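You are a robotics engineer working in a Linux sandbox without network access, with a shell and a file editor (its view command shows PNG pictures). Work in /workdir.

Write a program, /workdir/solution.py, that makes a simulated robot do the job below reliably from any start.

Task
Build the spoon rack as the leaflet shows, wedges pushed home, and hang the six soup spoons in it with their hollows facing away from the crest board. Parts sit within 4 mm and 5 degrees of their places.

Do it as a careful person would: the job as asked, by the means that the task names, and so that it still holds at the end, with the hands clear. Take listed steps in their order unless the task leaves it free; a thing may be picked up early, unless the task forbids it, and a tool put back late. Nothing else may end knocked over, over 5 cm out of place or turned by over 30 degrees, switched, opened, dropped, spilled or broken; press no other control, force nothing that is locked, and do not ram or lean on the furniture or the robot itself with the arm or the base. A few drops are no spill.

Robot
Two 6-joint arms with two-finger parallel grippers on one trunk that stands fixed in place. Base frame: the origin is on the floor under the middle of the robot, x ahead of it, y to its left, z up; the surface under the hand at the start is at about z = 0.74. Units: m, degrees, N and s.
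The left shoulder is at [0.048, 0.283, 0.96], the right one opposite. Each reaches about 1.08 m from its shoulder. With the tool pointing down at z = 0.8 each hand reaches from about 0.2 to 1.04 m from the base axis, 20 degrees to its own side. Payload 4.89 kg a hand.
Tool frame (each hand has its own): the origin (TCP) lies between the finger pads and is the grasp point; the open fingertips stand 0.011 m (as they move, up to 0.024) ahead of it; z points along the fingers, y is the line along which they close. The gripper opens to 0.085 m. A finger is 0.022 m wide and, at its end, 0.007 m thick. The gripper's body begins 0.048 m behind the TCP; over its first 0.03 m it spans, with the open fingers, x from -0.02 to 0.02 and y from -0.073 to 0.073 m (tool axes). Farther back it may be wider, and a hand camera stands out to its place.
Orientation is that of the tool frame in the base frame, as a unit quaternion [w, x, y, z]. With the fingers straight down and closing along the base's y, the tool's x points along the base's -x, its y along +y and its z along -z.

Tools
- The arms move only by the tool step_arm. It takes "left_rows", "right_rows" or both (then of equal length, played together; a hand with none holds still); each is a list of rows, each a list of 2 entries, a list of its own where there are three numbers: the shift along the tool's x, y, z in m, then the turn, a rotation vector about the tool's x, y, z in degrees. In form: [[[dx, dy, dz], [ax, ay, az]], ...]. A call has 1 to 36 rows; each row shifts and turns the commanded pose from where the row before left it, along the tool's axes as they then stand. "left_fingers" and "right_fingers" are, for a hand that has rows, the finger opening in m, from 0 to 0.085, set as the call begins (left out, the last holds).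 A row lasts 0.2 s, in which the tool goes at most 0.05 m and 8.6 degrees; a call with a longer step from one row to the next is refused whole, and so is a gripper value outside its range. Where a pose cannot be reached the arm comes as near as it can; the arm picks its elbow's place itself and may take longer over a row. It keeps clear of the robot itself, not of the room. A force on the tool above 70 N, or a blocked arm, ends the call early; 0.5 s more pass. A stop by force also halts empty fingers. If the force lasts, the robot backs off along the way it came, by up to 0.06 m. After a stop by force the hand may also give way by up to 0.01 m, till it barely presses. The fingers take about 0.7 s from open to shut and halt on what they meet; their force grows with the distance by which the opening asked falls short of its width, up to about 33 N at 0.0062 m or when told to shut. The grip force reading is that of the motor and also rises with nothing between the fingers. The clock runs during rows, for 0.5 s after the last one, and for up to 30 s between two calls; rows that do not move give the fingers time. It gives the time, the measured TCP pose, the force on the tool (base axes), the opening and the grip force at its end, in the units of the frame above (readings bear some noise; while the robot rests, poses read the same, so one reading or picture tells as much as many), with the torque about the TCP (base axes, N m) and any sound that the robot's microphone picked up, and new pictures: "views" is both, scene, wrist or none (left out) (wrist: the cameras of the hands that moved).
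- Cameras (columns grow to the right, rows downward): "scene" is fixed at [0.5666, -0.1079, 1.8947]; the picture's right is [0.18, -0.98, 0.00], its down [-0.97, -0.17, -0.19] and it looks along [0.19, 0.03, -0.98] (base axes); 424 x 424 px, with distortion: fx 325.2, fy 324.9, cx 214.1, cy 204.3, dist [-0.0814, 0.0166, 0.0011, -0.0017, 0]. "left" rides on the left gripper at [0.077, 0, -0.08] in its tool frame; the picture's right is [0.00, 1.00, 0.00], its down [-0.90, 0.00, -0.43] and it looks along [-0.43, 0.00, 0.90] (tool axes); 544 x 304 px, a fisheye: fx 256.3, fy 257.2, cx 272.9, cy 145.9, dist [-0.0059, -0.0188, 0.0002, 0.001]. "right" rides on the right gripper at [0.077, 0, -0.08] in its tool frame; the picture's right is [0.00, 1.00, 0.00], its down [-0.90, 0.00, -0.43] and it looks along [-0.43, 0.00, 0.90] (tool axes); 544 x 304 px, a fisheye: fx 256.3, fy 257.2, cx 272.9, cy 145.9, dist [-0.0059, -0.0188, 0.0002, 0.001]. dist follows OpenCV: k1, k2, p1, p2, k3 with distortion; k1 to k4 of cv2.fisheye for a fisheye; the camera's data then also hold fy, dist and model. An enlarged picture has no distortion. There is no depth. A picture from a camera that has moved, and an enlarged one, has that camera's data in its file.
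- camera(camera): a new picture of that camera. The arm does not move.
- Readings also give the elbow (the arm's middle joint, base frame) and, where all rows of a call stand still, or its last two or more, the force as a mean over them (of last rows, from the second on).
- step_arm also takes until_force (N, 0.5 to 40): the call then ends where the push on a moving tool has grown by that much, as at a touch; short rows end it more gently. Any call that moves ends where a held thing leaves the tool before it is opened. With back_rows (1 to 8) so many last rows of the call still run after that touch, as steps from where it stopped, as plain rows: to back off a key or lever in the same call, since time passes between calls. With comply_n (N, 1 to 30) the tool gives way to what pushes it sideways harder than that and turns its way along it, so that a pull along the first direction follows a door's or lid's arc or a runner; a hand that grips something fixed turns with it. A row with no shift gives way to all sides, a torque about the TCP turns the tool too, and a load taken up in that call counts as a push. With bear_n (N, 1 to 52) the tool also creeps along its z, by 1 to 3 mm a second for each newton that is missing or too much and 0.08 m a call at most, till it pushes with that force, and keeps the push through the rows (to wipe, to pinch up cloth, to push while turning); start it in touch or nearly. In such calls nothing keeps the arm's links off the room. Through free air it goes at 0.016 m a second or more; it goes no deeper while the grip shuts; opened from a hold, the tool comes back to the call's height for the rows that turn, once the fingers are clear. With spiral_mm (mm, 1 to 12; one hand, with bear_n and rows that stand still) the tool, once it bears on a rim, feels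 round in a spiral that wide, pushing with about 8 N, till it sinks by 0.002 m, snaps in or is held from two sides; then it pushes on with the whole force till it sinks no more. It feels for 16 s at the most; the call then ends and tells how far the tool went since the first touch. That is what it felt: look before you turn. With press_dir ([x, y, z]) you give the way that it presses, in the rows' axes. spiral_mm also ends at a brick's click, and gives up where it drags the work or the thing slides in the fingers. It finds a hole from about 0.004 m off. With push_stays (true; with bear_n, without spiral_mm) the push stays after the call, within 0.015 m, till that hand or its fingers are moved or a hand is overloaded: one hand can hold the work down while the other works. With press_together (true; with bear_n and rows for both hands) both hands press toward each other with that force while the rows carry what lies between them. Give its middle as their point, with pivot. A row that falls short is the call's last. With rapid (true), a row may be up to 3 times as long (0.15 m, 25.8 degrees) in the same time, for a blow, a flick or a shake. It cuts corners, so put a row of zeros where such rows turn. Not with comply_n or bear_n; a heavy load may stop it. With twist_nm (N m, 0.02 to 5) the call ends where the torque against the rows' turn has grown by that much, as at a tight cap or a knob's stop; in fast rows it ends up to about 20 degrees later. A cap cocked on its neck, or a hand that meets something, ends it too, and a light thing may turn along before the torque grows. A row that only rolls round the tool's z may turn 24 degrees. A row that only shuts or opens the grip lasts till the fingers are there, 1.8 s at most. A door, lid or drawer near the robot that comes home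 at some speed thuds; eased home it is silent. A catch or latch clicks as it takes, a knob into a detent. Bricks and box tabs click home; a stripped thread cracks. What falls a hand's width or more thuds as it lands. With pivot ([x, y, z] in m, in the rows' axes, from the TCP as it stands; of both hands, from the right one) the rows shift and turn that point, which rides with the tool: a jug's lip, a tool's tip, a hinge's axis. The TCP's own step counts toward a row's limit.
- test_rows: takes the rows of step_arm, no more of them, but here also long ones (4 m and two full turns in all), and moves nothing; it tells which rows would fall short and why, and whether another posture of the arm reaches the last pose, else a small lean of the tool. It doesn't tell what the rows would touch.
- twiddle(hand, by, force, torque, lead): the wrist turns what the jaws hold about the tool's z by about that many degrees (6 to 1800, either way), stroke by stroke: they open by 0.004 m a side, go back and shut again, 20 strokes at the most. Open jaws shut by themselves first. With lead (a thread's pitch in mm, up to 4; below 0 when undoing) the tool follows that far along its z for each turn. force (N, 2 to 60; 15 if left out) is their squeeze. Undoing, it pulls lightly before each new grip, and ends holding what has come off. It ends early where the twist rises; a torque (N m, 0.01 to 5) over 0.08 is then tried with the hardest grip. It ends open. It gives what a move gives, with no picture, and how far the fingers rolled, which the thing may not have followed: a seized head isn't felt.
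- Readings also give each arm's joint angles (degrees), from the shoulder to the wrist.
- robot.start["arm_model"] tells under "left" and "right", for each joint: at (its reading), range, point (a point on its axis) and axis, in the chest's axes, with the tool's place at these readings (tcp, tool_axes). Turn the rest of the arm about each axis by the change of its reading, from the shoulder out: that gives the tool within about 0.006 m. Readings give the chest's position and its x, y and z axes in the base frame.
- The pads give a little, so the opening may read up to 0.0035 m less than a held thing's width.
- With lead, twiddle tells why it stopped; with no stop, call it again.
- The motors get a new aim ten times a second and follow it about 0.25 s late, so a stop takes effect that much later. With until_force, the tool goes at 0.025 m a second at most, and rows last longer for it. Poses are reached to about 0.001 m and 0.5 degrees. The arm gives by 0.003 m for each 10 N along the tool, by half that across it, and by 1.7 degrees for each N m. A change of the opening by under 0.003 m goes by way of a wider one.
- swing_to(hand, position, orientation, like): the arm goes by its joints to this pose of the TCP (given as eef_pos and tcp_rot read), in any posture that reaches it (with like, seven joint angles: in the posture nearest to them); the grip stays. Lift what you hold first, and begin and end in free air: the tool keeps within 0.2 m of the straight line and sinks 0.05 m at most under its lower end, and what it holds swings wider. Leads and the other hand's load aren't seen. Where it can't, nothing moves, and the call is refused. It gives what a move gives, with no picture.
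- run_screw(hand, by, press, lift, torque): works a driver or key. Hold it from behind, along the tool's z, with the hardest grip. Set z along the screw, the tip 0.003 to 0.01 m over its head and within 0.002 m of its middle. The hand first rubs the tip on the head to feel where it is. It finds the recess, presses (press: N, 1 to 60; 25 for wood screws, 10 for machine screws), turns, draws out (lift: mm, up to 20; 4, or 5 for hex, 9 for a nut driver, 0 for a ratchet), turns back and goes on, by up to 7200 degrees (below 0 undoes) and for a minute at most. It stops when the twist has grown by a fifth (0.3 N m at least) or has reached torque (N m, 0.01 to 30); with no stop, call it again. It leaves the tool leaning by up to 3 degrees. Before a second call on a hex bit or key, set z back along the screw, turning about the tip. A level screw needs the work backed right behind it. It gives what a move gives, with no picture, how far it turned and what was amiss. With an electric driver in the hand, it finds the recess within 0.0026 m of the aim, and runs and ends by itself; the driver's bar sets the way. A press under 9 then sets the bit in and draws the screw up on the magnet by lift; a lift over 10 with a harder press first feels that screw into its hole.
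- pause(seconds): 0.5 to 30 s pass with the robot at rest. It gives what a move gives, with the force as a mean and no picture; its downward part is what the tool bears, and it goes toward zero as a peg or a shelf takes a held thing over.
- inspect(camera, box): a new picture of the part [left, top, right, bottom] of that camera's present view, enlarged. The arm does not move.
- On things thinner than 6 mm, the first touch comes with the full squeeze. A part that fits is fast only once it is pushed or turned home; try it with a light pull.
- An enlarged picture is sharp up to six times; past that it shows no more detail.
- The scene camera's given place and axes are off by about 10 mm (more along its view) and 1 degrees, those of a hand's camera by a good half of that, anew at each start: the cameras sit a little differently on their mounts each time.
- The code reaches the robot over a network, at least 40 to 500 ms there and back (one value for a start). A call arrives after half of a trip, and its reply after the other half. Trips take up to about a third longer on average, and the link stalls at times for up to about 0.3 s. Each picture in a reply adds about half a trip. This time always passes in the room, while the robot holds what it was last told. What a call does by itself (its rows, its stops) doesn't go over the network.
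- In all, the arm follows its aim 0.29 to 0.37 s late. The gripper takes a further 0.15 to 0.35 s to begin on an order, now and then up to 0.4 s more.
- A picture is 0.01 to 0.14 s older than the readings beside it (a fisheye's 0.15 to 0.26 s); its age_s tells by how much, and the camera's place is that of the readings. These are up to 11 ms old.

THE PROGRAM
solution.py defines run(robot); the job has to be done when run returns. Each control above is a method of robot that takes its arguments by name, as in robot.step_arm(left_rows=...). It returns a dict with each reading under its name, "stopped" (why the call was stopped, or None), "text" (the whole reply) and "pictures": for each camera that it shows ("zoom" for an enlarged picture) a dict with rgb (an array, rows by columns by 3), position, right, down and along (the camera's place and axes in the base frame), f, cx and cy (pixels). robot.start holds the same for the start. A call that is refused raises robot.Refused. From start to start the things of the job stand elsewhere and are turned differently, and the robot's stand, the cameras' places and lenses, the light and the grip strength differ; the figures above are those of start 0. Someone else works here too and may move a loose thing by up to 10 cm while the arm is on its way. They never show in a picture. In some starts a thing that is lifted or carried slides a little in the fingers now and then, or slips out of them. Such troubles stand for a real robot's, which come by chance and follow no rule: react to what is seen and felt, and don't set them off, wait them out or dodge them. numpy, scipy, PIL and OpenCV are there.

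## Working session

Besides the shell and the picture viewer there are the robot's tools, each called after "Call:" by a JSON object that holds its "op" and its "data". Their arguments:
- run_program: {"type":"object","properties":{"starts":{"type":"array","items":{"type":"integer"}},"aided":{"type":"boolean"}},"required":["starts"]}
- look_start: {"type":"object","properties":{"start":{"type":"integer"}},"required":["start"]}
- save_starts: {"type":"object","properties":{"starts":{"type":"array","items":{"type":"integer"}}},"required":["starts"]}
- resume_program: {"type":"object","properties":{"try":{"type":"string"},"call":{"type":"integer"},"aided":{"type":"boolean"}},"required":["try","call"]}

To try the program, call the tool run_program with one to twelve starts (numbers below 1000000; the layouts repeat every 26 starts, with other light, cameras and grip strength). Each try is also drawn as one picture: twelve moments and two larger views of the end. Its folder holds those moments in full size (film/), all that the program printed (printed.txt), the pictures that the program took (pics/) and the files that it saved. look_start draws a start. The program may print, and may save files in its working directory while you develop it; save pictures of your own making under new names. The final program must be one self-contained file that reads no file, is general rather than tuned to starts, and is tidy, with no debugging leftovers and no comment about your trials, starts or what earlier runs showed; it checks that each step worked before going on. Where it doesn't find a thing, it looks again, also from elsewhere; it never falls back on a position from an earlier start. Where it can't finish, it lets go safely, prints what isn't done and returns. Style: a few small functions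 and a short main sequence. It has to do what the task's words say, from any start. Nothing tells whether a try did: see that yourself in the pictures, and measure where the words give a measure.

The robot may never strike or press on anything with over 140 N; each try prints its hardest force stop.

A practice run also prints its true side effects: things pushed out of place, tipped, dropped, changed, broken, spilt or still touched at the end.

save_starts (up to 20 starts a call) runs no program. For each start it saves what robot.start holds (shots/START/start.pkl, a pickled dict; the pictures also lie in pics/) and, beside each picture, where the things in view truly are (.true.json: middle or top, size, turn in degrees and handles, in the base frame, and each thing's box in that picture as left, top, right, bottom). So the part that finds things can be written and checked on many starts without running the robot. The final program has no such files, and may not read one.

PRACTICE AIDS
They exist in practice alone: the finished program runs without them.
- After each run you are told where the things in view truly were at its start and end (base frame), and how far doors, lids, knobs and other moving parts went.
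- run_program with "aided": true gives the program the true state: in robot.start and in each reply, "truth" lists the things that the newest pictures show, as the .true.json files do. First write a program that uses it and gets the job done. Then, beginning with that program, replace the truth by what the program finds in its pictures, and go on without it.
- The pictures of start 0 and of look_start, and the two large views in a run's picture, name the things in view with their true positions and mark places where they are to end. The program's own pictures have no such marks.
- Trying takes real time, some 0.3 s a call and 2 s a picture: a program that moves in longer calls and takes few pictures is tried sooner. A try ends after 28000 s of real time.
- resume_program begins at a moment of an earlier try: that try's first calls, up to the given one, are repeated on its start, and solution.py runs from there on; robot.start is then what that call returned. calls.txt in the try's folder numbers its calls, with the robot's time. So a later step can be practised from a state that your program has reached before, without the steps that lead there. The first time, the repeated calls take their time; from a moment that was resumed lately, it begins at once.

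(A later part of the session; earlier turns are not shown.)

```bash
cd /workdir; cat src/0*.py src/10_geometry.py src/20_shapes.py
```

```text
"""Builds the spoon rack and hangs the six spoons in it.

Lengths are in mm and angles in degrees; a pose is a 4 x 4 matrix. The rack's frame lies in the middle of
the foot's top, with x along the foot, y towards the crest board and z up.
"""
import itertools

import cv2
import numpy as np
from numpy.linalg import inv, norm
from scipy import ndimage, optimize, spatial
from scipy.sparse import csgraph
from scipy.spatial.transform import Rotation

X, Y, Z = np.eye(3)
BENCH = 740


class Trouble(Exception):
    """A step did not work."""


# ---------------------------------------------------------------- poses

def pose(x=0, y=0, z=0, rx=0, ry=0, rz=0):
    """The pose with this origin and rotation vector."""
    result = np.eye(4)
    result[:3, :3] = Rotation.from_rotvec([rx, ry, rz], degrees=True).as_matrix()
    result[:3, 3] = x, y, z
    return result


def frame(origin, y, z):
    """The pose with this origin and z axis whose y axis is nearest to y."""
    z = unit(z)
    x = unit(np.cross(y, z))
    result = np.eye(4)
    result[:3] = np.column_stack([x, np.cross(z, x), z, origin])
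    return result


def numbers(transform):
    """The six numbers that pose() makes this transform from."""
    return np.r_[transform[:3, 3], Rotation.from_matrix(transform[:3, :3]).as_rotvec(degrees=True)]


def unit(vector):
    return vector / np.maximum(norm(vector, axis=-1, keepdims=True), 1e-9)


def heading(angle):
    return np.array([np.cos(np.radians(angle)), np.sin(np.radians(angle)), 0])


def carry(transform, points):
    return np.asarray(points) @ transform[:3, :3].T + transform[:3, 3]


def shifted(transform, shift):
    result = transform.copy()
    result[..., :3, 3] += shift
    return result


def apart(first, second):
    """Distance and angle between two poses."""
    step = numbers(inv(first) @ second)
    return norm(step[:3]), norm(step[3:])


def remoteness(first, second, weight=1):
    """How far poses lie apart, with a degree counted as 2 mm and their distance by this weight."""
    return norm((first - second)[..., :3, :] * (81, 81, 81, weight), axis=(-2, -1))


def between(first, second, step, turn=7.5):
    """Poses along the straight way from first to second, the first left out."""
    whole = numbers(inv(first) @ second)
    count = int(max(norm(whole[:3]) / step, norm(whole[3:]) / turn) + 1 - 1e-6) or 1
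    return [first @ pose(*whole * (i + 1) / count) for i in range(count)]


def levelled(transform):
    """The pose rolled about its x axis till its y axis is level."""
    across = np.cross(Z, transform[:3, 0])
    return frame(transform[:3, 3], across, np.cross(transform[:3, 0], across))


def flat(transform, height):
    """The pose laid level at this height over the bench."""
    return pose(*transform[:2, 3], BENCH + height, rz=yaw(transform))


def tilt(transform):
    return np.degrees(np.arccos(np.clip(transform[2, 2], -1, 1)))


def yaw(transform):
    return np.degrees(np.arctan2(transform[1, 0], transform[0, 0]))


# ---------------------------------------------------------------- the parts

class Field:
    """Signed distance to a region of a plane that is given as a raster."""

    def __init__(self, inside, corner, cell):
        self.corner, self.cell = np.asarray(corner, float), cell
        outer, inner = (cv2.distanceTransform(m.astype(np.uint8), cv2.DIST_L2, 0) for m in (~inside, inside))
        self.values = np.minimum(np.where(inside, 0.5 - inner, outer - 0.5) * cell, 2000)

    def __call__(self, points):
        index = (points[..., :2] - self.corner) / self.cell
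        within = np.clip(index, 0, np.array(self.values.shape[::-1]) - 1)
        column, row = np.moveaxis(np.rint(within).astype(int), -1, 0)
        return self.values[row, column] + norm(index - within, axis=-1) * self.cell


def extruded(flat, across):
    """Distance to a solid, from the distances to its outline and to its faces."""
    return np.hypot(np.maximum(flat, 0), np.maximum(across, 0)) + np.minimum(np.maximum(flat, across), 0)


BOWL_SECTION = np.array([(1, 6), (0, 5), (4, -1), (10.5, -6)])
HANDLE_SECTION = np.array([(2, 3), (0, 0.8), (0.4, -4), (2.2, -6)])


class Shape:
    """A board cut to an outline (counterclockwise) with holes; plane places the outline in the part's frame.

    A spoon has a bowl of some radius, and a rounded section.
    """

    def __init__(self, name, material, outline, thick, holes=(), plane=pose(), bowl=0, two_ended=False):
        self.name, self.material, self.thick, self.plane, self.bowl = name, material, thick, plane, bowl
        self.turns = [pose(), pose(rz=180)] if two_ended else [pose()]
        loops = [np.array(outline, float)] + [np.array(hole, float)[::-1] for hole in holes]
        self.low, self.high = np.r_[loops[0].min(0), -thick / 2], np.r_[loops[0].max(0), thick / 2]
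        self.centre, self.radius = carry(plane, (self.low + self.high) / 2), norm(self.high - self.low) / 2
        corner = self.low[:2] - 70
        inside = np.zeros(np.rint((self.high[:2] + 70 - corner) * 4).astype(int)[::-1], np.uint8)
        cv2.fillPoly(inside, [np.rint((loop - corner) * 64).astype(np.int32) for loop in loops], 1, shift=4)
        self.field = Field(inside > 0, corner, 0.25)
        edges = np.array([edge for loop in loops for edge in self.edges(loop)]) @ plane[:3, :3].T
        self.points, self.tangents, self.faces = edges[:, 0] + plane[:3, 3], edges[:, 1], edges[:, 2:]
        rim = np.array([np.r_[a + (b - a) * t, z] for a, b in zip(loops[0], np.roll(loops[0], -1, 0))
                        for t in np.arange(0, 1, 8 / max(norm(b - a), 1e-6)) for z in (-thick / 2, thick / 2)])
        self.balls = np.c_[carry(plane, rim), np.zeros(len(rim))]

    def section(self, x):
        """The corners of the section at the outline, from the top down: how far in each lies, and how high."""
        if not self.bowl:
            return np.array([(0, self.thick / 2), (0, -self.thick / 2)])
        share = np.interp(x / self.bowl, (0.5, 1.6), (0, 1))
        return (1 - share) * BOWL_SECTION + share * HANDLE_SECTION

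    def edges(self, loop):
        """Samples of the edges of a loop: point, tangent and the normals of the two faces that meet there."""
        loop = np.c_[loop, np.zeros(len(loop))]
        for before, a, b in zip(np.roll(loop, 1, 0), loop, np.roll(loop, -1, 0)):
            along, last, count = unit(b - a), unit(a - before), int(norm(b - a) / 2.5 + (0.8 if self.bowl else -0.3))
            out = np.cross(along, Z)
            for point in a + np.outer(np.arange(count) + 0.5, b - a) / max(count, 1):
                corners = point + self.section(point[0]) @ [-out, Z]
                faces = [Z, *unit(np.cross(np.diff(corners, axis=0), along)), -Z]
                yield from zip(corners, itertools.repeat(along), faces, faces[1:])
            if along @ last < 0.8 and not self.bowl:
                for t in np.linspace(-0.3, 0.3, max(3, int(self.thick / 8))):
                    yield a + Z * self.thick * t, Z, np.cross(last, Z), out


LIFT = 34 * Z


class Thing:
    """A shape at a pose.

    seat is its place in the rack once it is there, and lift the shift that frees it from where it is. awry tells that
    it has to be laid down and gripped anew before it can go in the rack, relays how often that was done.
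    """

    def __init__(self, shape, where):
        self.shape, self.pose, self.seat, self.lift, self.awry, self.relays = shape, where, None, LIFT, False, 0

    @property
    def centre(self):
        return carry(self.pose, self.shape.centre)

    def distance(self, points):
        local = carry(inv(self.pose @ self.shape.plane), points)
        return extruded(self.shape.field(local), abs(local[..., 2]) - self.shape.thick / 2)

    def hides(self, points, eye):
        """Which points lie behind this thing as seen from the eye."""
        sight, middle = points - eye, self.centre - eye
        hidden = (middle ** 2).sum(-1) - (sight * middle).sum(-1) ** 2 / (sight ** 2).sum(-1) < self.shape.radius ** 2
        back = inv(self.pose @ self.shape.plane)
        start, ray = carry(back, points[hidden]), 1e-9 - sight[hidden] @ back[:3, :3].T
        bounds = np.stack([self.shape.low - start, self.shape.high - start]) / ray
        enter, leave = np.maximum(bounds.min(0).max(1), 0), np.minimum(bounds.max(0).min(1), 1)
        inside = (leave - enter) * norm(ray, axis=1) > 0.5
        steps = np.linspace(enter[inside], leave[inside], 24)[..., None]
        inside[inside] = self.shape.field(start[inside] + steps * ray[inside]).min(0) < -0.4
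        hidden[hidden] = inside
        return hidden


def box(width, height, x=0, y=0, corner=0):
    """Outline of a rectangle with rounded corners."""
    arcs = [(q, a) for q in range(4) for a in ((0, 30, 60, 90) if corner else (45,))]
    return [np.sign(heading(90 * q + 45)[:2]) * (width / 2 - corner, height / 2 - corner)
            + corner * heading(90 * q + a)[:2] + (x, y) for q, a in arcs]


def mirrored(half):
    """Outline from its upper half, which runs from right to left."""
    return list(half) + [(x, -y) for x, y in half[::-1] if y]


def spoon_outline(radius, stem):
    """Outline with the bowl's middle at the origin and the handle along x."""
    return mirrored(stem + [tuple(heading(a)[:2] * (radius + 1.5 * (a > 90), radius)) for a in range(70, 180, 10)]
                    + [(-radius - 1.5, 0)])


def tenon(y, z):
    return [(y + 13, z), (y + 13, z + 32.5), (y + 10.5, z + 35), (y - 10.5, z + 35), (y - 13, z + 32.5), (y - 13, z)]


SPAN, LOW_Y, HIGH_Y, CREST_Y = 100, -40, 14.5, 56
FOOT = Shape("foot", "oak", box(250, 148, corner=7), 22, [box(10.6, 80.8, x) for x in (-SPAN, SPAN)],
             pose(z=-11), two_ended=True)
SIDE = Shape("side", "oak",
             [(-66, 0), (-40, 0), (-40, -18.5), (-38.5, -20), (38.5, -20), (40, -18.5), (40, 0), (70, 0), (70, 190),
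              (62.5, 190), (60.5, 188), (60.5, 165), (51.5, 165), (51.5, 188), (49.5, 190), (42.3, 190), (42.3, 138),
              *tenon(HIGH_Y, 138), (-15.5, 138), (-15.5, 88), *tenon(LOW_Y, 88), (-66, 88)],
             10, [box(12, 13.5, LOW_Y, 106.3), box(12, 13.5, HIGH_Y, 156.3)], frame((0, 0, 0), Z, X))
SHELF = Shape("shelf", "oak", box(270, 44, corner=4), 12,
              [box(11.5, 27.3, x) for x in (-SPAN, SPAN)] + [box(20.3, 14.1, x) for x in (-55, 0, 55)], two_ended=True)
WEDGE = Shape("wedge", "walnut", mirrored([(24, 3.9), (-24, 7)]), 12)
CREST = Shape("crest board", "oak",
              [(-125, 0), (-108, 0), (-105.8, 2.5), (-105.8, 15), (-94.2, 15), (-94.2, 2.5), (-92, 0), (92, 0),
               (94.2, 2.5), (94.2, 15), (105.8, 15), (105.8, 2.5), (108, 0), (125, 0)]
              + [(x, 88 - 23 * (x / 125) ** 2) for x in np.linspace(125, -125, 21)],
              8, plane=frame((0, 0, 0), Z, -Y), two_ended=True)
LONG_SPOON = Shape("long ash spoon", "ash",
                   spoon_outline(23, [(146.5, 0), (146, 5), (143.5, 7.3), (139, 8), (115, 7.5), (75, 6), (48, 4.9),
                                      (41, 5.2), (35, 6.8), (30, 9.8), (23, 14.8), (15, 19.3)]), 12, bowl=23)
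SHORT_SPOON = Shape("short cherry spoon", "cherry",
                    spoon_outline(20.5, [(102.2, 0), (101.7, 4.6), (99.5, 6.8), (95, 7.4), (75, 6.9), (50, 5.4),
                                         (37, 4.7), (31, 5.3), (27, 7.3), (23, 10.5), (19, 14), (13, 17.5)]),
                    12, bowl=20.5)
STAND = Shape("stand", "oak", box(220, 120), 27, plane=pose(z=-13.5), two_ended=True)
LEAFLET = Shape("leaflet", "paper", [(-7, 0), (230, 0), (155, 249)], 425, plane=frame((0, 0, 0), Z, -Y))
LEAFLET_HEM = Shape("leaflet's hem", "paper", box(14, 425), 1, two_ended=True)
GROUPS = {STAND: [(STAND, pose()), (SIDE, pose()), (SIDE, pose(x=80)), (CREST, pose(x=-80, z=-20, rz=90))],
          LEAFLET_HEM: [(LEAFLET, pose())]}

cat: 'src/0*.py': No such file or directory
```

```bash
cd /workdir; cat src/30_vision.py
```

```text
# ---------------------------------------------------------------- pictures

MOUNT = frame((77, 0, -80), (-0.903, 0, -0.43), (-0.43, 0, 0.903))
UNCALIBRATED = (9, 9, 6, 1, 1, 2)
# Logarithms of red/green, blue/green and brightness, less those of the bench top: the mean and the spread.
COLOURS = {"oak": ((0.42, -0.29, 0.1), (0.09, 0.15, 0.7)), "walnut": ((0.32, -0.01, -0.4), (0.11, 0.1, 0.5)),
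           "ash": ((0.27, -0.12, 0.5), (0.08, 0.12, 0.37)), "cherry": ((0.57, -0.34, 0.1), (0.09, 0.12, 0.5)),
           "paper": ((0.17, 0.11, 0.6), (0.08, 0.08, 0.3)), "bench": ((0, 0, -0.2), (0.08, 0.09, 0.9))}


def log_colours(rgb):
    logs = np.log(cv2.GaussianBlur(rgb.astype(np.float32), (0, 0), 0.6) + 4)
    return np.stack([logs[..., 0] - logs[..., 1], logs[..., 2] - logs[..., 1], logs[..., 1]], -1)


def bench_colour(colours):
    """The median colour of the green pixels and their share."""
    red, blue, light = np.moveaxis(colours, -1, 0)
    green = (light > 3.6) & (blue < 0.03) & (red + blue < -0.15) & (red < -0.08)
    return (np.median(colours[green], 0) if green.any() else np.array([-0.15, -0.11, 4.7])), green.mean()


class Lens:
    """What is known of a camera: the colour it gives the bench, and its error of place, turn and scale (%)."""

    def __init__(self, picture):
        self.bench, self.error, self.calibrated = bench_colour(log_colours(picture["rgb"]))[0], np.zeros(7), False


class View:
    """A picture and the place it was taken from; a hand camera's view knows its tool pose and fingers."""

    def __init__(self, picture, lens, tcp=None, fingers=np.zeros((0, 4))):
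        self.picture, self.lens = picture, lens
        self.nominal = frame(np.array(picture["position"]) * 1000, picture["down"], np.array(picture["along"]))
        self.tool = self.nominal @ inv(MOUNT)
        if tcp is not None:
            self.tool[:3, 3] = tcp
            self.nominal = self.tool @ MOUNT
        self.fingers = np.c_[carry(self.tool, fingers[:, :3]), fingers[:, 3]]
        colours = log_colours(picture["rgb"])
        own, share = bench_colour(colours)
        self.colours = (colours - np.r_[lens.bench[:2], (own if share > 0.03 else lens.bench)[2]]).astype(np.float32)
        self.levels = (picture["rgb"].astype(np.float32) / 255) ** 1.4 * 300
        self.usable = cv2.blur(picture["rgb"].max(-1), (5, 5)) > 6
        self.usable = cv2.erode(self.usable.astype(np.float32), np.ones((7, 7)), borderValue=0)
        for (column, row), ball in zip(self.pixels(self.fingers[:, :3]), self.fingers):
            radius = picture["f"] * (ball[3] + 1.5) / norm(ball[:3] - self.eye)
            if abs(column) + abs(row) < 5000:
                cv2.circle(self.usable, (int(column), int(row)), int(radius), 0, -1)

    @property
    def eye(self):
        return carry(self.nominal, self.lens.error[:3])

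    def pixels(self, points, error=None):
        error, picture = self.lens.error if error is None else error, self.picture
        local = carry(inv(self.nominal @ pose(*error[:6])), points)
        flat = local[..., :2] / np.maximum(local[..., 2:], 1e-3)
        radius = norm(flat, axis=-1, keepdims=True) + 1e-9
        if picture.get("model") == "fisheye":
            angle = np.arctan(radius)
            flat = flat / radius * angle * np.polyval(np.r_[picture["dist"][::-1], 1], angle ** 2)
        elif "dist" in picture:
            k1, k2, p1, p2 = picture["dist"][:4]
            skew = 2 * flat * (flat @ [p2, p1])[..., None] + radius ** 2 * [p2, p1]
            flat = flat * (1 + k1 * radius ** 2 + k2 * radius ** 4) + skew
        focal = np.array([picture["f"], picture.get("fy", picture["f"])]) * (1 + error[6] / 100)
        return np.clip(flat * focal + (picture["cx"], picture["cy"]), -1e4, 1e4)

    def likeness(self, material):
        """For each pixel, from 0 to 1, how like this material it looks."""
        mean, spread = np.float32(COLOURS[material])
        return np.minimum(1.4 * np.exp(-0.5 * (((self.colours - mean) / spread) ** 2).sum(-1)), 1)


def sample(image, pixels):
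    """The image at a two-dimensional array of pixel positions."""
    return cv2.remap(np.asarray(image, np.float32), pixels.astype(np.float32), None, cv2.INTER_LINEAR)


def lattice(low, high, cell, height):
    columns, rows = np.meshgrid(np.arange(low[0], high[0], cell), np.arange(low[1], high[1], cell))
    return np.stack([columns, rows, np.full(columns.shape, float(height))], -1)


def plan_view(views, material, points, hiding=()):
    """The likeness to a material at these points, mostly from the nearest view, and the highest in any view.

    Both are -1 where no view shows the point.
    """
    total, weight = np.zeros((2,) + points.shape[:2])
    highest = weight - 1
    for view in views:
        pixels, far = view.pixels(points), norm(points - view.eye, axis=-1)
        shown = (sample(view.usable, pixels) > 0.9) & (far < 800)
        for thing in hiding:
            shown[shown] = ~thing.hides(points[shown], view.eye)
        trust, likeness = shown * (300 / far) ** 6, sample(view.likeness(material), pixels)
        total, weight = total + trust * likeness, weight + trust
        highest = np.maximum(highest, np.where(shown, likeness, -1))
    return np.where(weight > 0, total / np.maximum(weight, 1e-9), -1), highest


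def matches(shape, image, cell):
    """Places in a plan view where the shape's outline fits, the best first: the score up to 1, x, y and angle."""
    half = int((shape.radius + 12) / cell)
    points = lattice((-half * cell,) * 2, ((half + 0.5) * cell,) * 2, cell, 0)
    middle, image = (shape.low + shape.high) / 2, np.pad(np.where(image < 0, 0.3, image), half)
    best, angles = -1.0, 0.0
    for angle in np.arange(0, 360 / len(shape.turns), 7.5 if shape.radius < 40 else 4):
        away = shape.field(carry(pose(*middle, rz=-angle), points))
        inside, border = away < 0, (away > 1.5) & (away < 11)
        score = cv2.matchTemplate(np.float32(image), np.float32(inside / inside.sum() - border / border.sum()), cv2.TM_CCORR)
        best, angles = np.maximum(score, best), np.where(score > best, angle, angles)
    peaks = np.argwhere((best == ndimage.maximum_filter(best, int(22 / cell))) & (best > 0.25))
    return sorted([(best[row, column], column * cell, row * cell, angles[row, column]) for row, column in peaks])[::-1]


class Edges:
    """The edges of some things that a view should show, and how the picture changes across each."""

    def __init__(self, view, things, others, reach):
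        self.view, self.offsets = view, np.arange(-reach, reach + 0.1, 0.5)
        points, tangents = np.concatenate([self.facing(thing) for thing in things], 1)
        shown = sample(view.usable, view.pixels(points)[None])[0] > 0.9 if len(points) else np.zeros(0, bool)
        for other in others + [thing for thing in things if not thing.shape.bowl]:
            shown[shown] = ~other.hides(points[shown], view.eye)
        self.points, self.pixels = points[shown], view.pixels(points[shown])
        along = view.pixels(self.points + tangents[shown]) - self.pixels
        self.normals = unit(along[:, ::-1] * (1, -1))
        self.weights = np.clip(norm(along, axis=1), 0.1, 1)
        self.slopes = np.zeros((0, len(self.offsets)))
        if shown.any():
            steps = np.arange(-reach - 0.5, reach + 0.6, 0.5)[:, None]
            across = self.pixels[:, None] + steps * self.normals[:, None]
            profile = sum(sample(view.levels, across + k * unit(along)[:, None]) for k in (-1.5, 0, 1.5)) / 3
            change = norm(profile[:, 2:] - profile[:, :-2], axis=2) * (sample(view.usable, across)[:, 1:-1] > 0.9)
            self.slopes = change / (12 + 0.06 * profile[:, 1:-1].mean(2))
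            for a, b in spatial.cKDTree(self.pixels).query_pairs(2.5):
                if norm(self.points[a] - self.points[b]) > 6:
                    self.weights[[a, b]] = np.minimum(self.weights[[a, b]], 0.3)

    def facing(self, thing):
        shape = thing.shape
        towards = unit(carry(inv(thing.pose), self.view.eye) - shape.points)
        first, second = np.einsum("nfk,nk->fn", shape.faces, towards)
        chosen = first * second < 0 if shape.bowl else np.maximum(first, second) > 0.03
        return carry(thing.pose, shape.points[chosen]), shape.tangents[chosen] @ thing.pose[:3, :3].T

    def nearest(self):
        """For each edge sample the offset of the picture's edge and how marked it is."""
        rows = np.arange(len(self.slopes))
        index = np.argmax((self.slopes * np.exp(-0.7 * (self.offsets / self.offsets[-1]) ** 2))[:, 1:-1], 1) + 1
        before, peak, after = (self.slopes[rows, index + k] for k in (-1, 0, 1))
        fine = np.clip(0.5 * (before - after) / np.minimum(before - 2 * peak + after, -1e-6), -1, 1)
        return self.offsets[index] + 0.5 * fine, np.clip((peak - 0.12) / 0.3, 0, 1) * (peak >= np.maximum(before, after))


class Fit:
    """Moves things as one piece, about and along the axes of a pivot, till their edges lie on those in the views.

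    Afterwards support is the share of the edges found, seen their length in samples, and motion what was done.
    """

    def __init__(self, things, views, spread, others=(), pivot=None):
        self.things, self.views, self.spread = things, views, np.array(spread, float)
        self.others = [other for other in others if other not in things]
        self.pivot = things[0].pose @ pose(*things[0].shape.centre) if pivot is None else pivot
        self.start, self.state = [thing.pose for thing in things], np.zeros(6)
        self.motion, self.support, self.seen = np.eye(4), 0, 0
        edges, rates = self.observe(2)
        if len(rates) < 12:
            return
        reach = np.clip(np.percentile(norm(rates * self.spread, axis=1), 80) * 2.5, 4, 60)
        self.search(*self.observe(np.ceil(reach)))
        for reach in (5, 3, 2.5, 2.5):
            self.refine(*self.observe(reach), reach / 4)

    def moved(self, state):
        return self.pivot @ pose(*state) @ inv(self.pivot)

    def place(self, state):
        self.state, self.motion = state, self.moved(state)
        for thing, start in zip(self.things, self.start):
            thing.pose = self.motion @ start

    def observe(self, reach):
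        """The edges in all views, and by how many pixels each moves across itself with each of the six numbers."""
        edges = [Edges(view, self.things, self.others, reach) for view in self.views]
        steps = [self.moved(self.state + 0.1 * axis) @ inv(self.motion) for axis in np.eye(6)]
        rates = [np.stack([((e.view.pixels(carry(step, e.points)) - e.pixels) * e.normals).sum(1) * 10
                           for step in steps], 1) for e in edges]
        return edges, np.concatenate(rates)

    def search(self, edges, rates):
        """Draws poses ever closer round those whose edges match best."""
        slopes, weights = (np.concatenate([getattr(e, name) for e in edges]) for name in ("slopes", "weights"))
        every = slice(None, None, len(slopes) // 500 + 1)
        slopes, weights, rates = slopes[every], weights[every], rates[every] * self.spread
        marks = slopes / (slopes + 0.6)
        marks = np.pad(marks - marks.mean(1, keepdims=True), ((0, 0), (1, 1))) * weights[:, None]
        width, random = marks.shape[1], np.random.default_rng(0)
        draws = random.normal(size=(4000, 6)) * 1.2
        for blur in np.geomspace(max(width / 24, 2), 1.5, 6):
            blurred = ndimage.gaussian_filter1d(marks, blur, axis=1) * blur ** 0.5
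            index = np.clip(np.rint(2 * draws @ rates.T + width // 2), 0, width - 1).astype(int)
            score = blurred[np.arange(len(marks)), index].sum(1) / weights.sum() - 0.004 * (draws ** 2).sum(1)
            best = draws[np.argsort(-score)[:40]]
            pairs = best[random.integers(40, size=(3, 1500))]
            draws = np.r_[best, pairs[0] + 0.5 * (pairs[1] - pairs[2]) * random.random((1500, 1))]
        self.place(best[0] * self.spread)

    def refine(self, edges, rates, scale):
        offsets, marked = np.concatenate([e.nearest() for e in edges], 1)
        weights, step = np.concatenate([e.weights for e in edges]), np.zeros(6)
        rates, state = rates * self.spread, self.state / np.maximum(self.spread, 1e-9)
        for _ in range(5):
            trust = weights * marked / (1 + ((offsets - rates @ step) / scale) ** 2)
            step = np.linalg.solve(rates.T * trust @ rates + np.eye(6), rates.T @ (trust * offsets) - state)
        self.place(self.state + step * self.spread)
        self.seen = weights.sum()
        self.support = (weights * marked * (abs(offsets - rates @ step) < 1.3)).sum() / max(self.seen, 8)


def calibrate(views, foot):
    """Finds the errors of the hand cameras, and the foot's pose, from views of the foot from many sides."""
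    sightings, foot.pose = [], flat(foot.pose, FOOT.thick)
    for view in views:
        alone = Thing(FOOT, foot.pose)
        if Fit([alone], [view], UNCALIBRATED).support > 0.45:
            edges = Edges(view, [alone], [], 2.5)
            offsets, marked = edges.nearest()
            good = marked * edges.weights > 0.4
            found = edges.pixels + offsets[:, None] * edges.normals
            sightings.append((view, carry(inv(alone.pose), edges.points[good]), found[good], edges.normals[good]))
    lenses = list(dict.fromkeys(view.lens for view in views))

    def misses(state):
        where, errors = foot.pose @ pose(*state[:2], rz=state[2]), state[3:].reshape(-1, 7)
        pixels = [((view.pixels(carry(where, points), errors[lenses.index(view.lens)]) - found) * normals).sum(1)
                  for view, points, found, normals in sightings]
        return np.concatenate(pixels + [(errors / (5, 5, 5, 0.6, 0.6, 0.6, 0.15)).ravel()])

    start = np.concatenate([np.zeros(3)] + [lens.error for lens in lenses])
    result = optimize.least_squares(misses, start, loss="soft_l1", f_scale=0.5)
    foot.pose = foot.pose @ pose(*result.x[:2], rz=result.x[2])
    for lens, error in zip(lenses, result.x[3:].reshape(-1, 7)):
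        lens.error, lens.calibrated = error, sum(view.lens is lens for view, *_ in sightings) >= 4
    return np.median(abs(result.fun))
```

```bash
cd /workdir; cat src/40_arms.py src/50_hands.py src/55_views.py
```

```text
# ---------------------------------------------------------------- the arms

SHOULDER, UPPER, FORE, OFFSET, WRIST, FLANGE = np.array([60, -420, 960]), 425, 392, 134, 100, 242
LIMITS = np.array([(-165, 165), (-90, 107), (8, 158), (-60, 268), (18, 162), (-172, 172)])
RAISE = np.array([0, 1, 0, 1, 0, 0])


def fingertip(opening):
    """How far the fingertips stand ahead of the tool's origin."""
    return np.sqrt(57 ** 2 - (opening / 2 - 5) ** 2) - 33


def gripper_balls(opening):
    """Balls (x, y, z, radius) in the tool's frame that fill the fingers and their links, then the rest."""
    half, tip, swing = opening / 2, fingertip(opening), opening / 85
    knuckle, elbow = np.array([half + 25, tip - 51]), np.array([55 + 7 * swing, -64 - 23 * swing])
    finger = [(x, half + y, tip, 0) for x in (-11, 11) for y in (0, 7)]
    finger += [(x, half + 3.5, tip - 3.5, 3.5) for x in (-7.5, 0, 7.5)]
    finger += [(x, half + 6.8, tip - z, 6.8) for x in (-5, 5) for z in (12, 21, 30)]
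    finger += [(x, half + 9, tip - 44, 9) for x in (-11, 0, 11)] + [(x, *knuckle, 9) for x in (-6, 6)]
    finger += [(0, *(knuckle + (elbow - knuckle) * t), 14) for t in (0.5, 1)] + [(0, 22, -69, 22)]
    body = [(0, 0, -69, 22), (0, 0, -112, 44), (0, 0, -150, 46), (0, 0, -195, 50), (-42, 0, -94, 20), (-42, 0, -112, 20),
            (81, 0, -99, 25), (56, 0, -112, 16)]
    return np.array(finger + [(x, -y, z, r) for x, y, z, r in finger] + body, float)


def placed(poses, balls):
    """The balls carried by each of the poses."""
    points = balls[..., :3] @ np.swapaxes(poses[..., :3, :3], -1, -2) + poses[..., None, :3, 3]
    return np.concatenate([points, np.broadcast_to(balls[..., 3:], points.shape[:-1] + (1,))], -1)


class Arm:
    """Kinematics of an arm in its usual posture; the left one mirrors the right. All methods take batches."""

    def __init__(self, name):
        self.name, self.mirror = name, np.diag([1, 1 if name == "right" else -1, 1, 1])

    def joints(self, tools):
        """Joint angles for tool poses; out of reach, the elbow's angle is negative."""
        x, _, z, origin = np.moveaxis((self.mirror @ tools @ self.mirror)[..., :3, :], -1, 0)
        wrist = origin - FLANGE * z - SHOULDER
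        away = np.maximum(norm(wrist[..., :2], axis=-1), OFFSET)
        pan = np.arctan2(wrist[..., 1], wrist[..., 0]) - np.arcsin(OFFSET / away)
        ahead = np.stack([np.cos(pan), np.sin(pan), 0 * pan], -1)
        pitch = np.arctan2(-(z * ahead).sum(-1), -z[..., 2])
        link = ahead * np.cos(pitch)[..., None] - Z * np.sin(pitch)[..., None]
        out, up = ((wrist - WRIST * link) * ahead).sum(-1), (wrist - WRIST * link)[..., 2]
        bend = (out ** 2 + up ** 2 - UPPER ** 2 - FORE ** 2) / (2 * UPPER * FORE)
        elbow = np.arccos(np.clip(bend, -1, 1)) - np.maximum(bend - 1, 0)
        lift = np.arctan2(out, up) - np.arctan2(FORE * np.sin(elbow), UPPER + FORE * np.cos(elbow))
        lean = np.arccos(np.clip((z * np.cross(Z, ahead)).sum(-1), -1, 1))
        roll = np.arctan2((x * np.cross(link, z)).sum(-1), -(x * link).sum(-1))
        return np.degrees(np.stack([pan, lift, elbow, lift + elbow - pitch, lean, roll], -1))

    @staticmethod
    def slack(joints):
        """By how many degrees the joints stay within their limits."""
        return np.minimum(joints - LIMITS[:, 0], LIMITS[:, 1] - joints).min(-1)

    def chain(self, joints):
        """The tool poses at these joint angles, and balls that fill the arm."""
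        pan, lift, elbow, wrist, lean, roll = np.moveaxis(np.radians(joints), -1, 0)[..., None]
        ahead, side = X * np.cos(pan) + Y * np.sin(pan), Y * np.cos(pan) - X * np.sin(pan)
        upper, fore, link = (ahead * np.sin(a) + Z * np.cos(a)
                             for a in (lift, lift + elbow, lift + elbow - wrist + np.pi / 2))
        z = np.cross(link, side) * -np.sin(lean) + side * np.cos(lean)
        x = np.cross(link, z) * np.sin(roll) - link * np.cos(roll)
        middle = SHOULDER + UPPER * upper
        end = middle + FORE * fore
        head = end + OFFSET * side + WRIST * link
        tools = np.zeros(x.shape[:-1] + (4, 4)) + np.eye(4)
        tools[..., :3, :] = np.stack([x, np.cross(z, x), z, head + FLANGE * z], -1)
        balls = [(SHOULDER + UPPER * t * upper + 138 * side, 66) for t in (0.3, 0.55, 0.8, 1)] + [(middle + 20 * side, 62)]
        balls += [(middle + FORE * t * fore + 7 * side, 46) for t in (0.15, 0.3, 0.45, 0.6, 0.75, 0.88)]
        balls += [(end + s * side, 46) for s in (-15, 22, 60, 98)] + [(head - s * link, 46) for s in (0, 40, 80, 120)]
        balls += [(head + s * z, 46) for s in (-26, 22)]
        balls = np.stack([np.concatenate([point, 0 * pan + radius], -1) for point, radius in balls], -2)
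        return self.mirror @ tools @ self.mirror, balls @ self.mirror
BACK = 40


class Hand(Arm):
    """An arm with its gripper and camera. aim is the pose last commanded, tool the one last read.

    load is the thing it holds, grasp the grip used for it, and hold the load's pose in the tool's frame.
    """

    def __init__(self, robot, room, name):
        super().__init__(name)
        self.robot, self.room, self.load, self.grasp, self.hold = robot, room, None, None, None
        self.lens = Lens(robot.start["pictures"][name])
        self.read(robot.start)
        self.aim, self.rest, self.halt = self.tool, self.tool, ""

    def read(self, reply):
        self.reply, self.tool = reply, pose(*np.array(reply[self.name + "_eef_pos"]) * 1000)
        self.tool[:3, :3] = Rotation.from_quat(np.roll(reply[self.name + "_tcp_rot"], -1)).as_matrix()
        self.width, self.force = reply[self.name + "_grip_width"] * 1000, np.array(reply[self.name + "_force"])
        if self.load:
            self.load.pose = self.tool @ self.hold

    def bulk(self, opening=0):
        """Balls in the tool's frame that fill the gripper, opened at least this far, and its load."""
        own = gripper_balls(max(opening, self.width))
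        return np.r_[own, placed(self.hold, self.load.shape.balls)] if self.load else own

    def balls(self, joints, bulk):
        tools, links = self.chain(joints)
        return np.concatenate([links, placed(tools, bulk)], -2)

    def clearance(self, joints, bulk, things=None):
        """The least gap to the room, with these things in it, for each posture; -100 for one that is impossible."""
        able, things = self.slack(joints) > -4, things or self.room.without(self.load)
        gaps, bulk = np.full(able.shape, -100.0), np.broadcast_to(bulk, able.shape + bulk.shape[-2:])
        gaps[able] = self.room.clearance(self.balls(joints[able], bulk[able]), self, things)
        return gaps

    def follow(self, poses, opening=None, **options):
        """Commands these poses one after the other; tells whether the arm stopped on the way."""
        if opening is not None:
            options[self.name + "_fingers"] = float(np.clip(opening, 0, 85)) / 1000
        for first in range(0, len(poses), 36):
            path = np.array([self.aim, *poses[first:first + 36]])
            steps = [numbers(step) for step in inv(path[:-1]) @ path[1:]]
            rows = [[(step[:3] / 1000).tolist(), step[3:].tolist()] for step in steps]
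            self.read(self.robot.step_arm(**{self.name + "_rows": rows}, **options))
            self.aim = path[-1]
            self.halt = self.reply["stopped"] or ("out of reach" if "out of reach" in self.reply["text"] else "")
            if self.halt:
                passed = [path[0]] + [p for a, b in zip(path, path[1:]) for p in between(a, b, 0.5, 0.5)]
                self.aim = min(passed, key=lambda p: np.dot(apart(p, self.tool), (1, 3)))
            if "now the measured one" in self.halt or "out of reach" in self.halt:
                self.aim = self.tool
            if self.load and (self.width < 3 or "left the" in self.halt):
                lost, self.load = self.load, None
                raise Trouble(f"the {lost.shape.name} slipped out of the {self.name} hand")
            if self.halt:
                return True
        return False

    def shift(self, vector, step=15, **options):
        """A straight move from the commanded pose; tells whether it was stopped."""
        return self.follow(between(self.aim, shifted(self.aim, vector), step), **options)

    def settle(self, goal, within=0.8):
        """Moves straight to a near goal, and corrects the aim till the tool reads as being there."""
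        for share in (1, 0.7, 0.6, 0.6, 0.6, 0.6):
            error = numbers(inv(self.tool) @ goal)
            if norm(error[:3]) < within and norm(error[3:]) < within / 2:
                return
            if self.follow(between(self.aim, self.aim @ pose(*error * share), 10, 4)):
                raise Trouble(f"the {self.name} hand met something: {self.halt}")

    def grip(self, opening):
        self.follow([self.aim], opening)

    def release(self, opening):
        """Lets go and draws back along the fingers."""
        self.load = None
        self.grip(opening)
        self.shift(-BACK * self.aim[:3, 2], 10)

    def waypoints(self, ends):
        """Postures through which a way between two tool poses may lead: theirs, and more above and around them."""
        own, random = self.joints(ends), np.random.default_rng(0)
        backed = [self.joints(tools) for tools in (ends @ pose(z=-50), shifted(ends, 50 * Z), shifted(ends, 120 * Z))]
        spread = random.uniform(0.2, 1.3, (200, 1))
        drawn = own[0] + (own[1] - own[0]) * random.choice((0, 0.5, 1), (200, 1))
        drawn += spread * (random.normal(size=(200, 6)) * (12, 12, 20, 25, 20, 30) - 20 * RAISE)
        return np.concatenate([own, *backed, *(own - angle * RAISE for angle in (5, 12, 22, 36)), drawn])

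    def route(self, goal, opening=0):
        """Tool poses along the shortest free way to the goal, or None; it may be narrow only near its ends."""
        bulk, ends = self.bulk(opening), np.array([self.aim, goal])
        tight = self.clearance(self.joints(ends), bulk)

        def free(joints):
            far = np.stack([remoteness(self.chain(joints)[0], end) for end in ends], 1)
            return self.clearance(joints, bulk) >= np.minimum((tight - 2 + 0.2 * np.maximum(far - 40, 0)).min(1), 26)

        nodes = self.waypoints(ends)
        nodes, legs = nodes[free(nodes)], {}
        lengths = spatial.distance.cdist(nodes, nodes) + 8
        for _ in range(400 if tight[1] > 5 else 0):
            distances, onward = csgraph.dijkstra(lengths, indices=1, return_predecessors=True)
            way = [0]
            while way[-1] != 1 and np.isfinite(distances[0]):
                way.append(onward[way[-1]])
            for a, b in set(zip(way, way[1:])) - set(legs):
                legs[a, b] = np.linspace(nodes[a], nodes[b], int(max(abs(nodes[b] - nodes[a]) / (1, 1, 1, 2, 2, 4))) + 2)
                if not (free(legs[a, b][::6]).all() and free(legs[a, b]).all()):
                    lengths[a, b] = lengths[b, a] = np.inf
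            if np.isfinite(lengths[way[:-1], way[1:]]).all():
                return self.paced(np.concatenate([legs[leg] for leg in zip(way, way[1:])]), bulk) if way[1:] else None
        return None

    def paced(self, joints, bulk):
        """Tool poses along these postures, one for each row, closer together where the way is narrow."""
        tools = self.chain(joints)[0]
        steps = remoteness(tools[1:], tools[:-1])
        gone = np.r_[0, np.cumsum(steps)]
        pace = np.min(np.clip(0.7 * self.clearance(joints, bulk), 7, 46) + 0.3 * abs(gone - gone[:, None]), 1)
        turns = remoteness(tools[1:], tools[:-1], 0) / 16
        time = np.r_[0, np.cumsum(np.maximum(turns, steps / pace[1:]) + 1e-6)]
        times = np.linspace(0, time[-1], int(time[-1]) + 2)[1:]
        return list(self.chain(np.stack([np.interp(times, time, angles) for angles in joints.T], 1))[0])

    def go(self, goal, opening=None, poses=None):
        """Moves to the goal through free air, with the other arm out of the way."""
        poses = poses or self.route(goal, opening or 0)
        if not poses:
            raise Trouble(f"no free way for the {self.name} arm")
        for other in self.room.hands:
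            if other is not self and not other.resting():
                other.go(other.rest)
        poses = [p for a, b in zip([self.aim] + poses, poses) for p in between(a, b, 49, 8.4)]
        if self.follow(poses, opening):
            raise Trouble(f"the {self.name} arm was stopped: {self.halt}")
        self.aim = self.aim @ pose(*numbers(inv(self.aim) @ self.tool) / 2)

    def resting(self):
        return max(apart(self.aim, self.rest)) < 8

    def withdraw(self):
        """Chooses a place to wait at that is well clear of the wall, and goes there."""
        postures = np.array([(pan, -12, 105, 95, 90, 0.0) for pan in (0, 15, 30, 45, 60)])
        rest = self.chain(postures[np.argmax(np.minimum(self.clearance(postures, self.bulk()), 50))])[0]
        self.go(rest)
        self.rest = rest

    def look(self):
        """A picture from the hand's camera at rest."""
        self.follow([self.aim], views="wrist")
        return self.view(self.reply["pictures"][self.name])

    def view(self, picture):
        view = View(picture, self.lens, self.tool[:3, 3], gripper_balls(self.width)[:-4])
        self.tool = view.tool
        if self.load:
            self.load.pose = self.tool @ self.hold
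        return view


class Room:
    """The bench, whose frame lies at its front right corner with x to the back, and all that stands on it.

    length is how far to the left the work reaches, wall how far to the right of the bench the arms may go. Of the
    things, rack lists the foot and what is built on it, and stock the stand and what is still in it.
    """

    def __init__(self, robot):
        self.things, self.rack, self.stock, self.layers = [], [], [], []
        self.hands = [Hand(robot, self, name) for name in ("left", "right")]
        self.bench, self.length, self.wall = pose(z=BENCH), 1400, -30

    def without(self, *things):
        return [thing for thing in self.things if thing not in things]

    def clearance(self, balls, hand, things):
        """For each set of balls the least gap to the bench, the wall at its right, the things and the other arm."""
        points, radii = balls[..., :3].reshape(-1, 3), balls[..., 3].ravel()
        local = carry(inv(self.bench), points)
        gaps = np.minimum(local[:, 2], local[:, 1] + self.wall)
        for field, height in self.layers:
            near = local[:, 2] - radii < height + 60
            gaps[near] = np.minimum(gaps[near], extruded(field(local[near]), local[near, 2] - height))
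        low = np.flatnonzero(local[:, 2] - radii < 330)
        for thing in things:
            near = low[spatial.distance.cdist(points[low], [thing.centre])[:, 0] - radii[low] < thing.shape.radius + 60]
            gaps[near] = np.minimum(gaps[near], thing.distance(points[near]))
        other, = (other for other in self.hands if other is not hand)
        idle = other.balls(other.joints(other.rest), gripper_balls(85))
        idle = idle[idle[:, 3] > 20]
        gaps = np.minimum(gaps, (spatial.distance.cdist(points, idle[:, :3]) - idle[:, 3]).min(1) - 45)
        return (gaps - radii).reshape(balls.shape[:-1]).min(-1)
# ---------------------------------------------------------------- where to look from

def vantages(hand, target, distance, taken, wanted):
    """Free tool poses, with costs, whose camera faces the target and differs by wanted degrees from those taken."""
    ways = [Z] + [heading(a) * np.cos(up) + Z * np.sin(up) for up in np.radians((72, 56, 40)) for a in range(0, 360, 30)]
    cameras = np.array([frame(target + way * distance, heading(roll + 7), -way)
                        for way in ways for roll in range(0, 360, 30)])
    tools = cameras @ inv(MOUNT)
    joints = hand.joints(tools)
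    costs = norm((joints - hand.joints(hand.aim)) * (2, 1, 0.5, 0.7, 1, 0.5), axis=1) / 8 + 25 * (1 + cameras[:, 2, 2])
    for view in taken:
        sideways = np.degrees(np.arccos(np.clip(cameras[:, :3, 2] @ unit(target - view.eye), -1, 1)))
        turned = np.degrees(Rotation.from_matrix(view.tool[:3, :3].T @ tools[:, :3, :3]).magnitude())
        costs += np.maximum(wanted - np.minimum(sideways, 45) - np.maximum(turned - 45, 0) * (wanted > 45), 0)
    for thing in hand.room.things:
        if thing is not hand.load and thing.distance(target) > 15:
            costs += 60 * np.repeat(thing.hides(target[None].repeat(len(ways), 0), cameras[::12, :3, 3]), 12)
    free = (hand.clearance(joints, hand.bulk()) > 18) & (hand.slack(joints) > 5)
    return [(cost, hand, tool) for cost, tool in zip(costs[free], tools[free])]


def look_at(hands, target, distance, taken=(), wanted=45):
    """A view of the target from about this distance, with the handiest of the hands."""
    for farther in (1, 1.4, 1.9):
        options = [option for hand in hands for option in vantages(hand, target, distance * farther, taken, wanted)]
        for _, hand, tool in sorted(options, key=lambda option: option[0])[:3]:
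            poses = hand.route(tool)
            if poses:
                hand.go(tool, poses=poses)
                return hand.look()
    raise Trouble("no place to look from")
```

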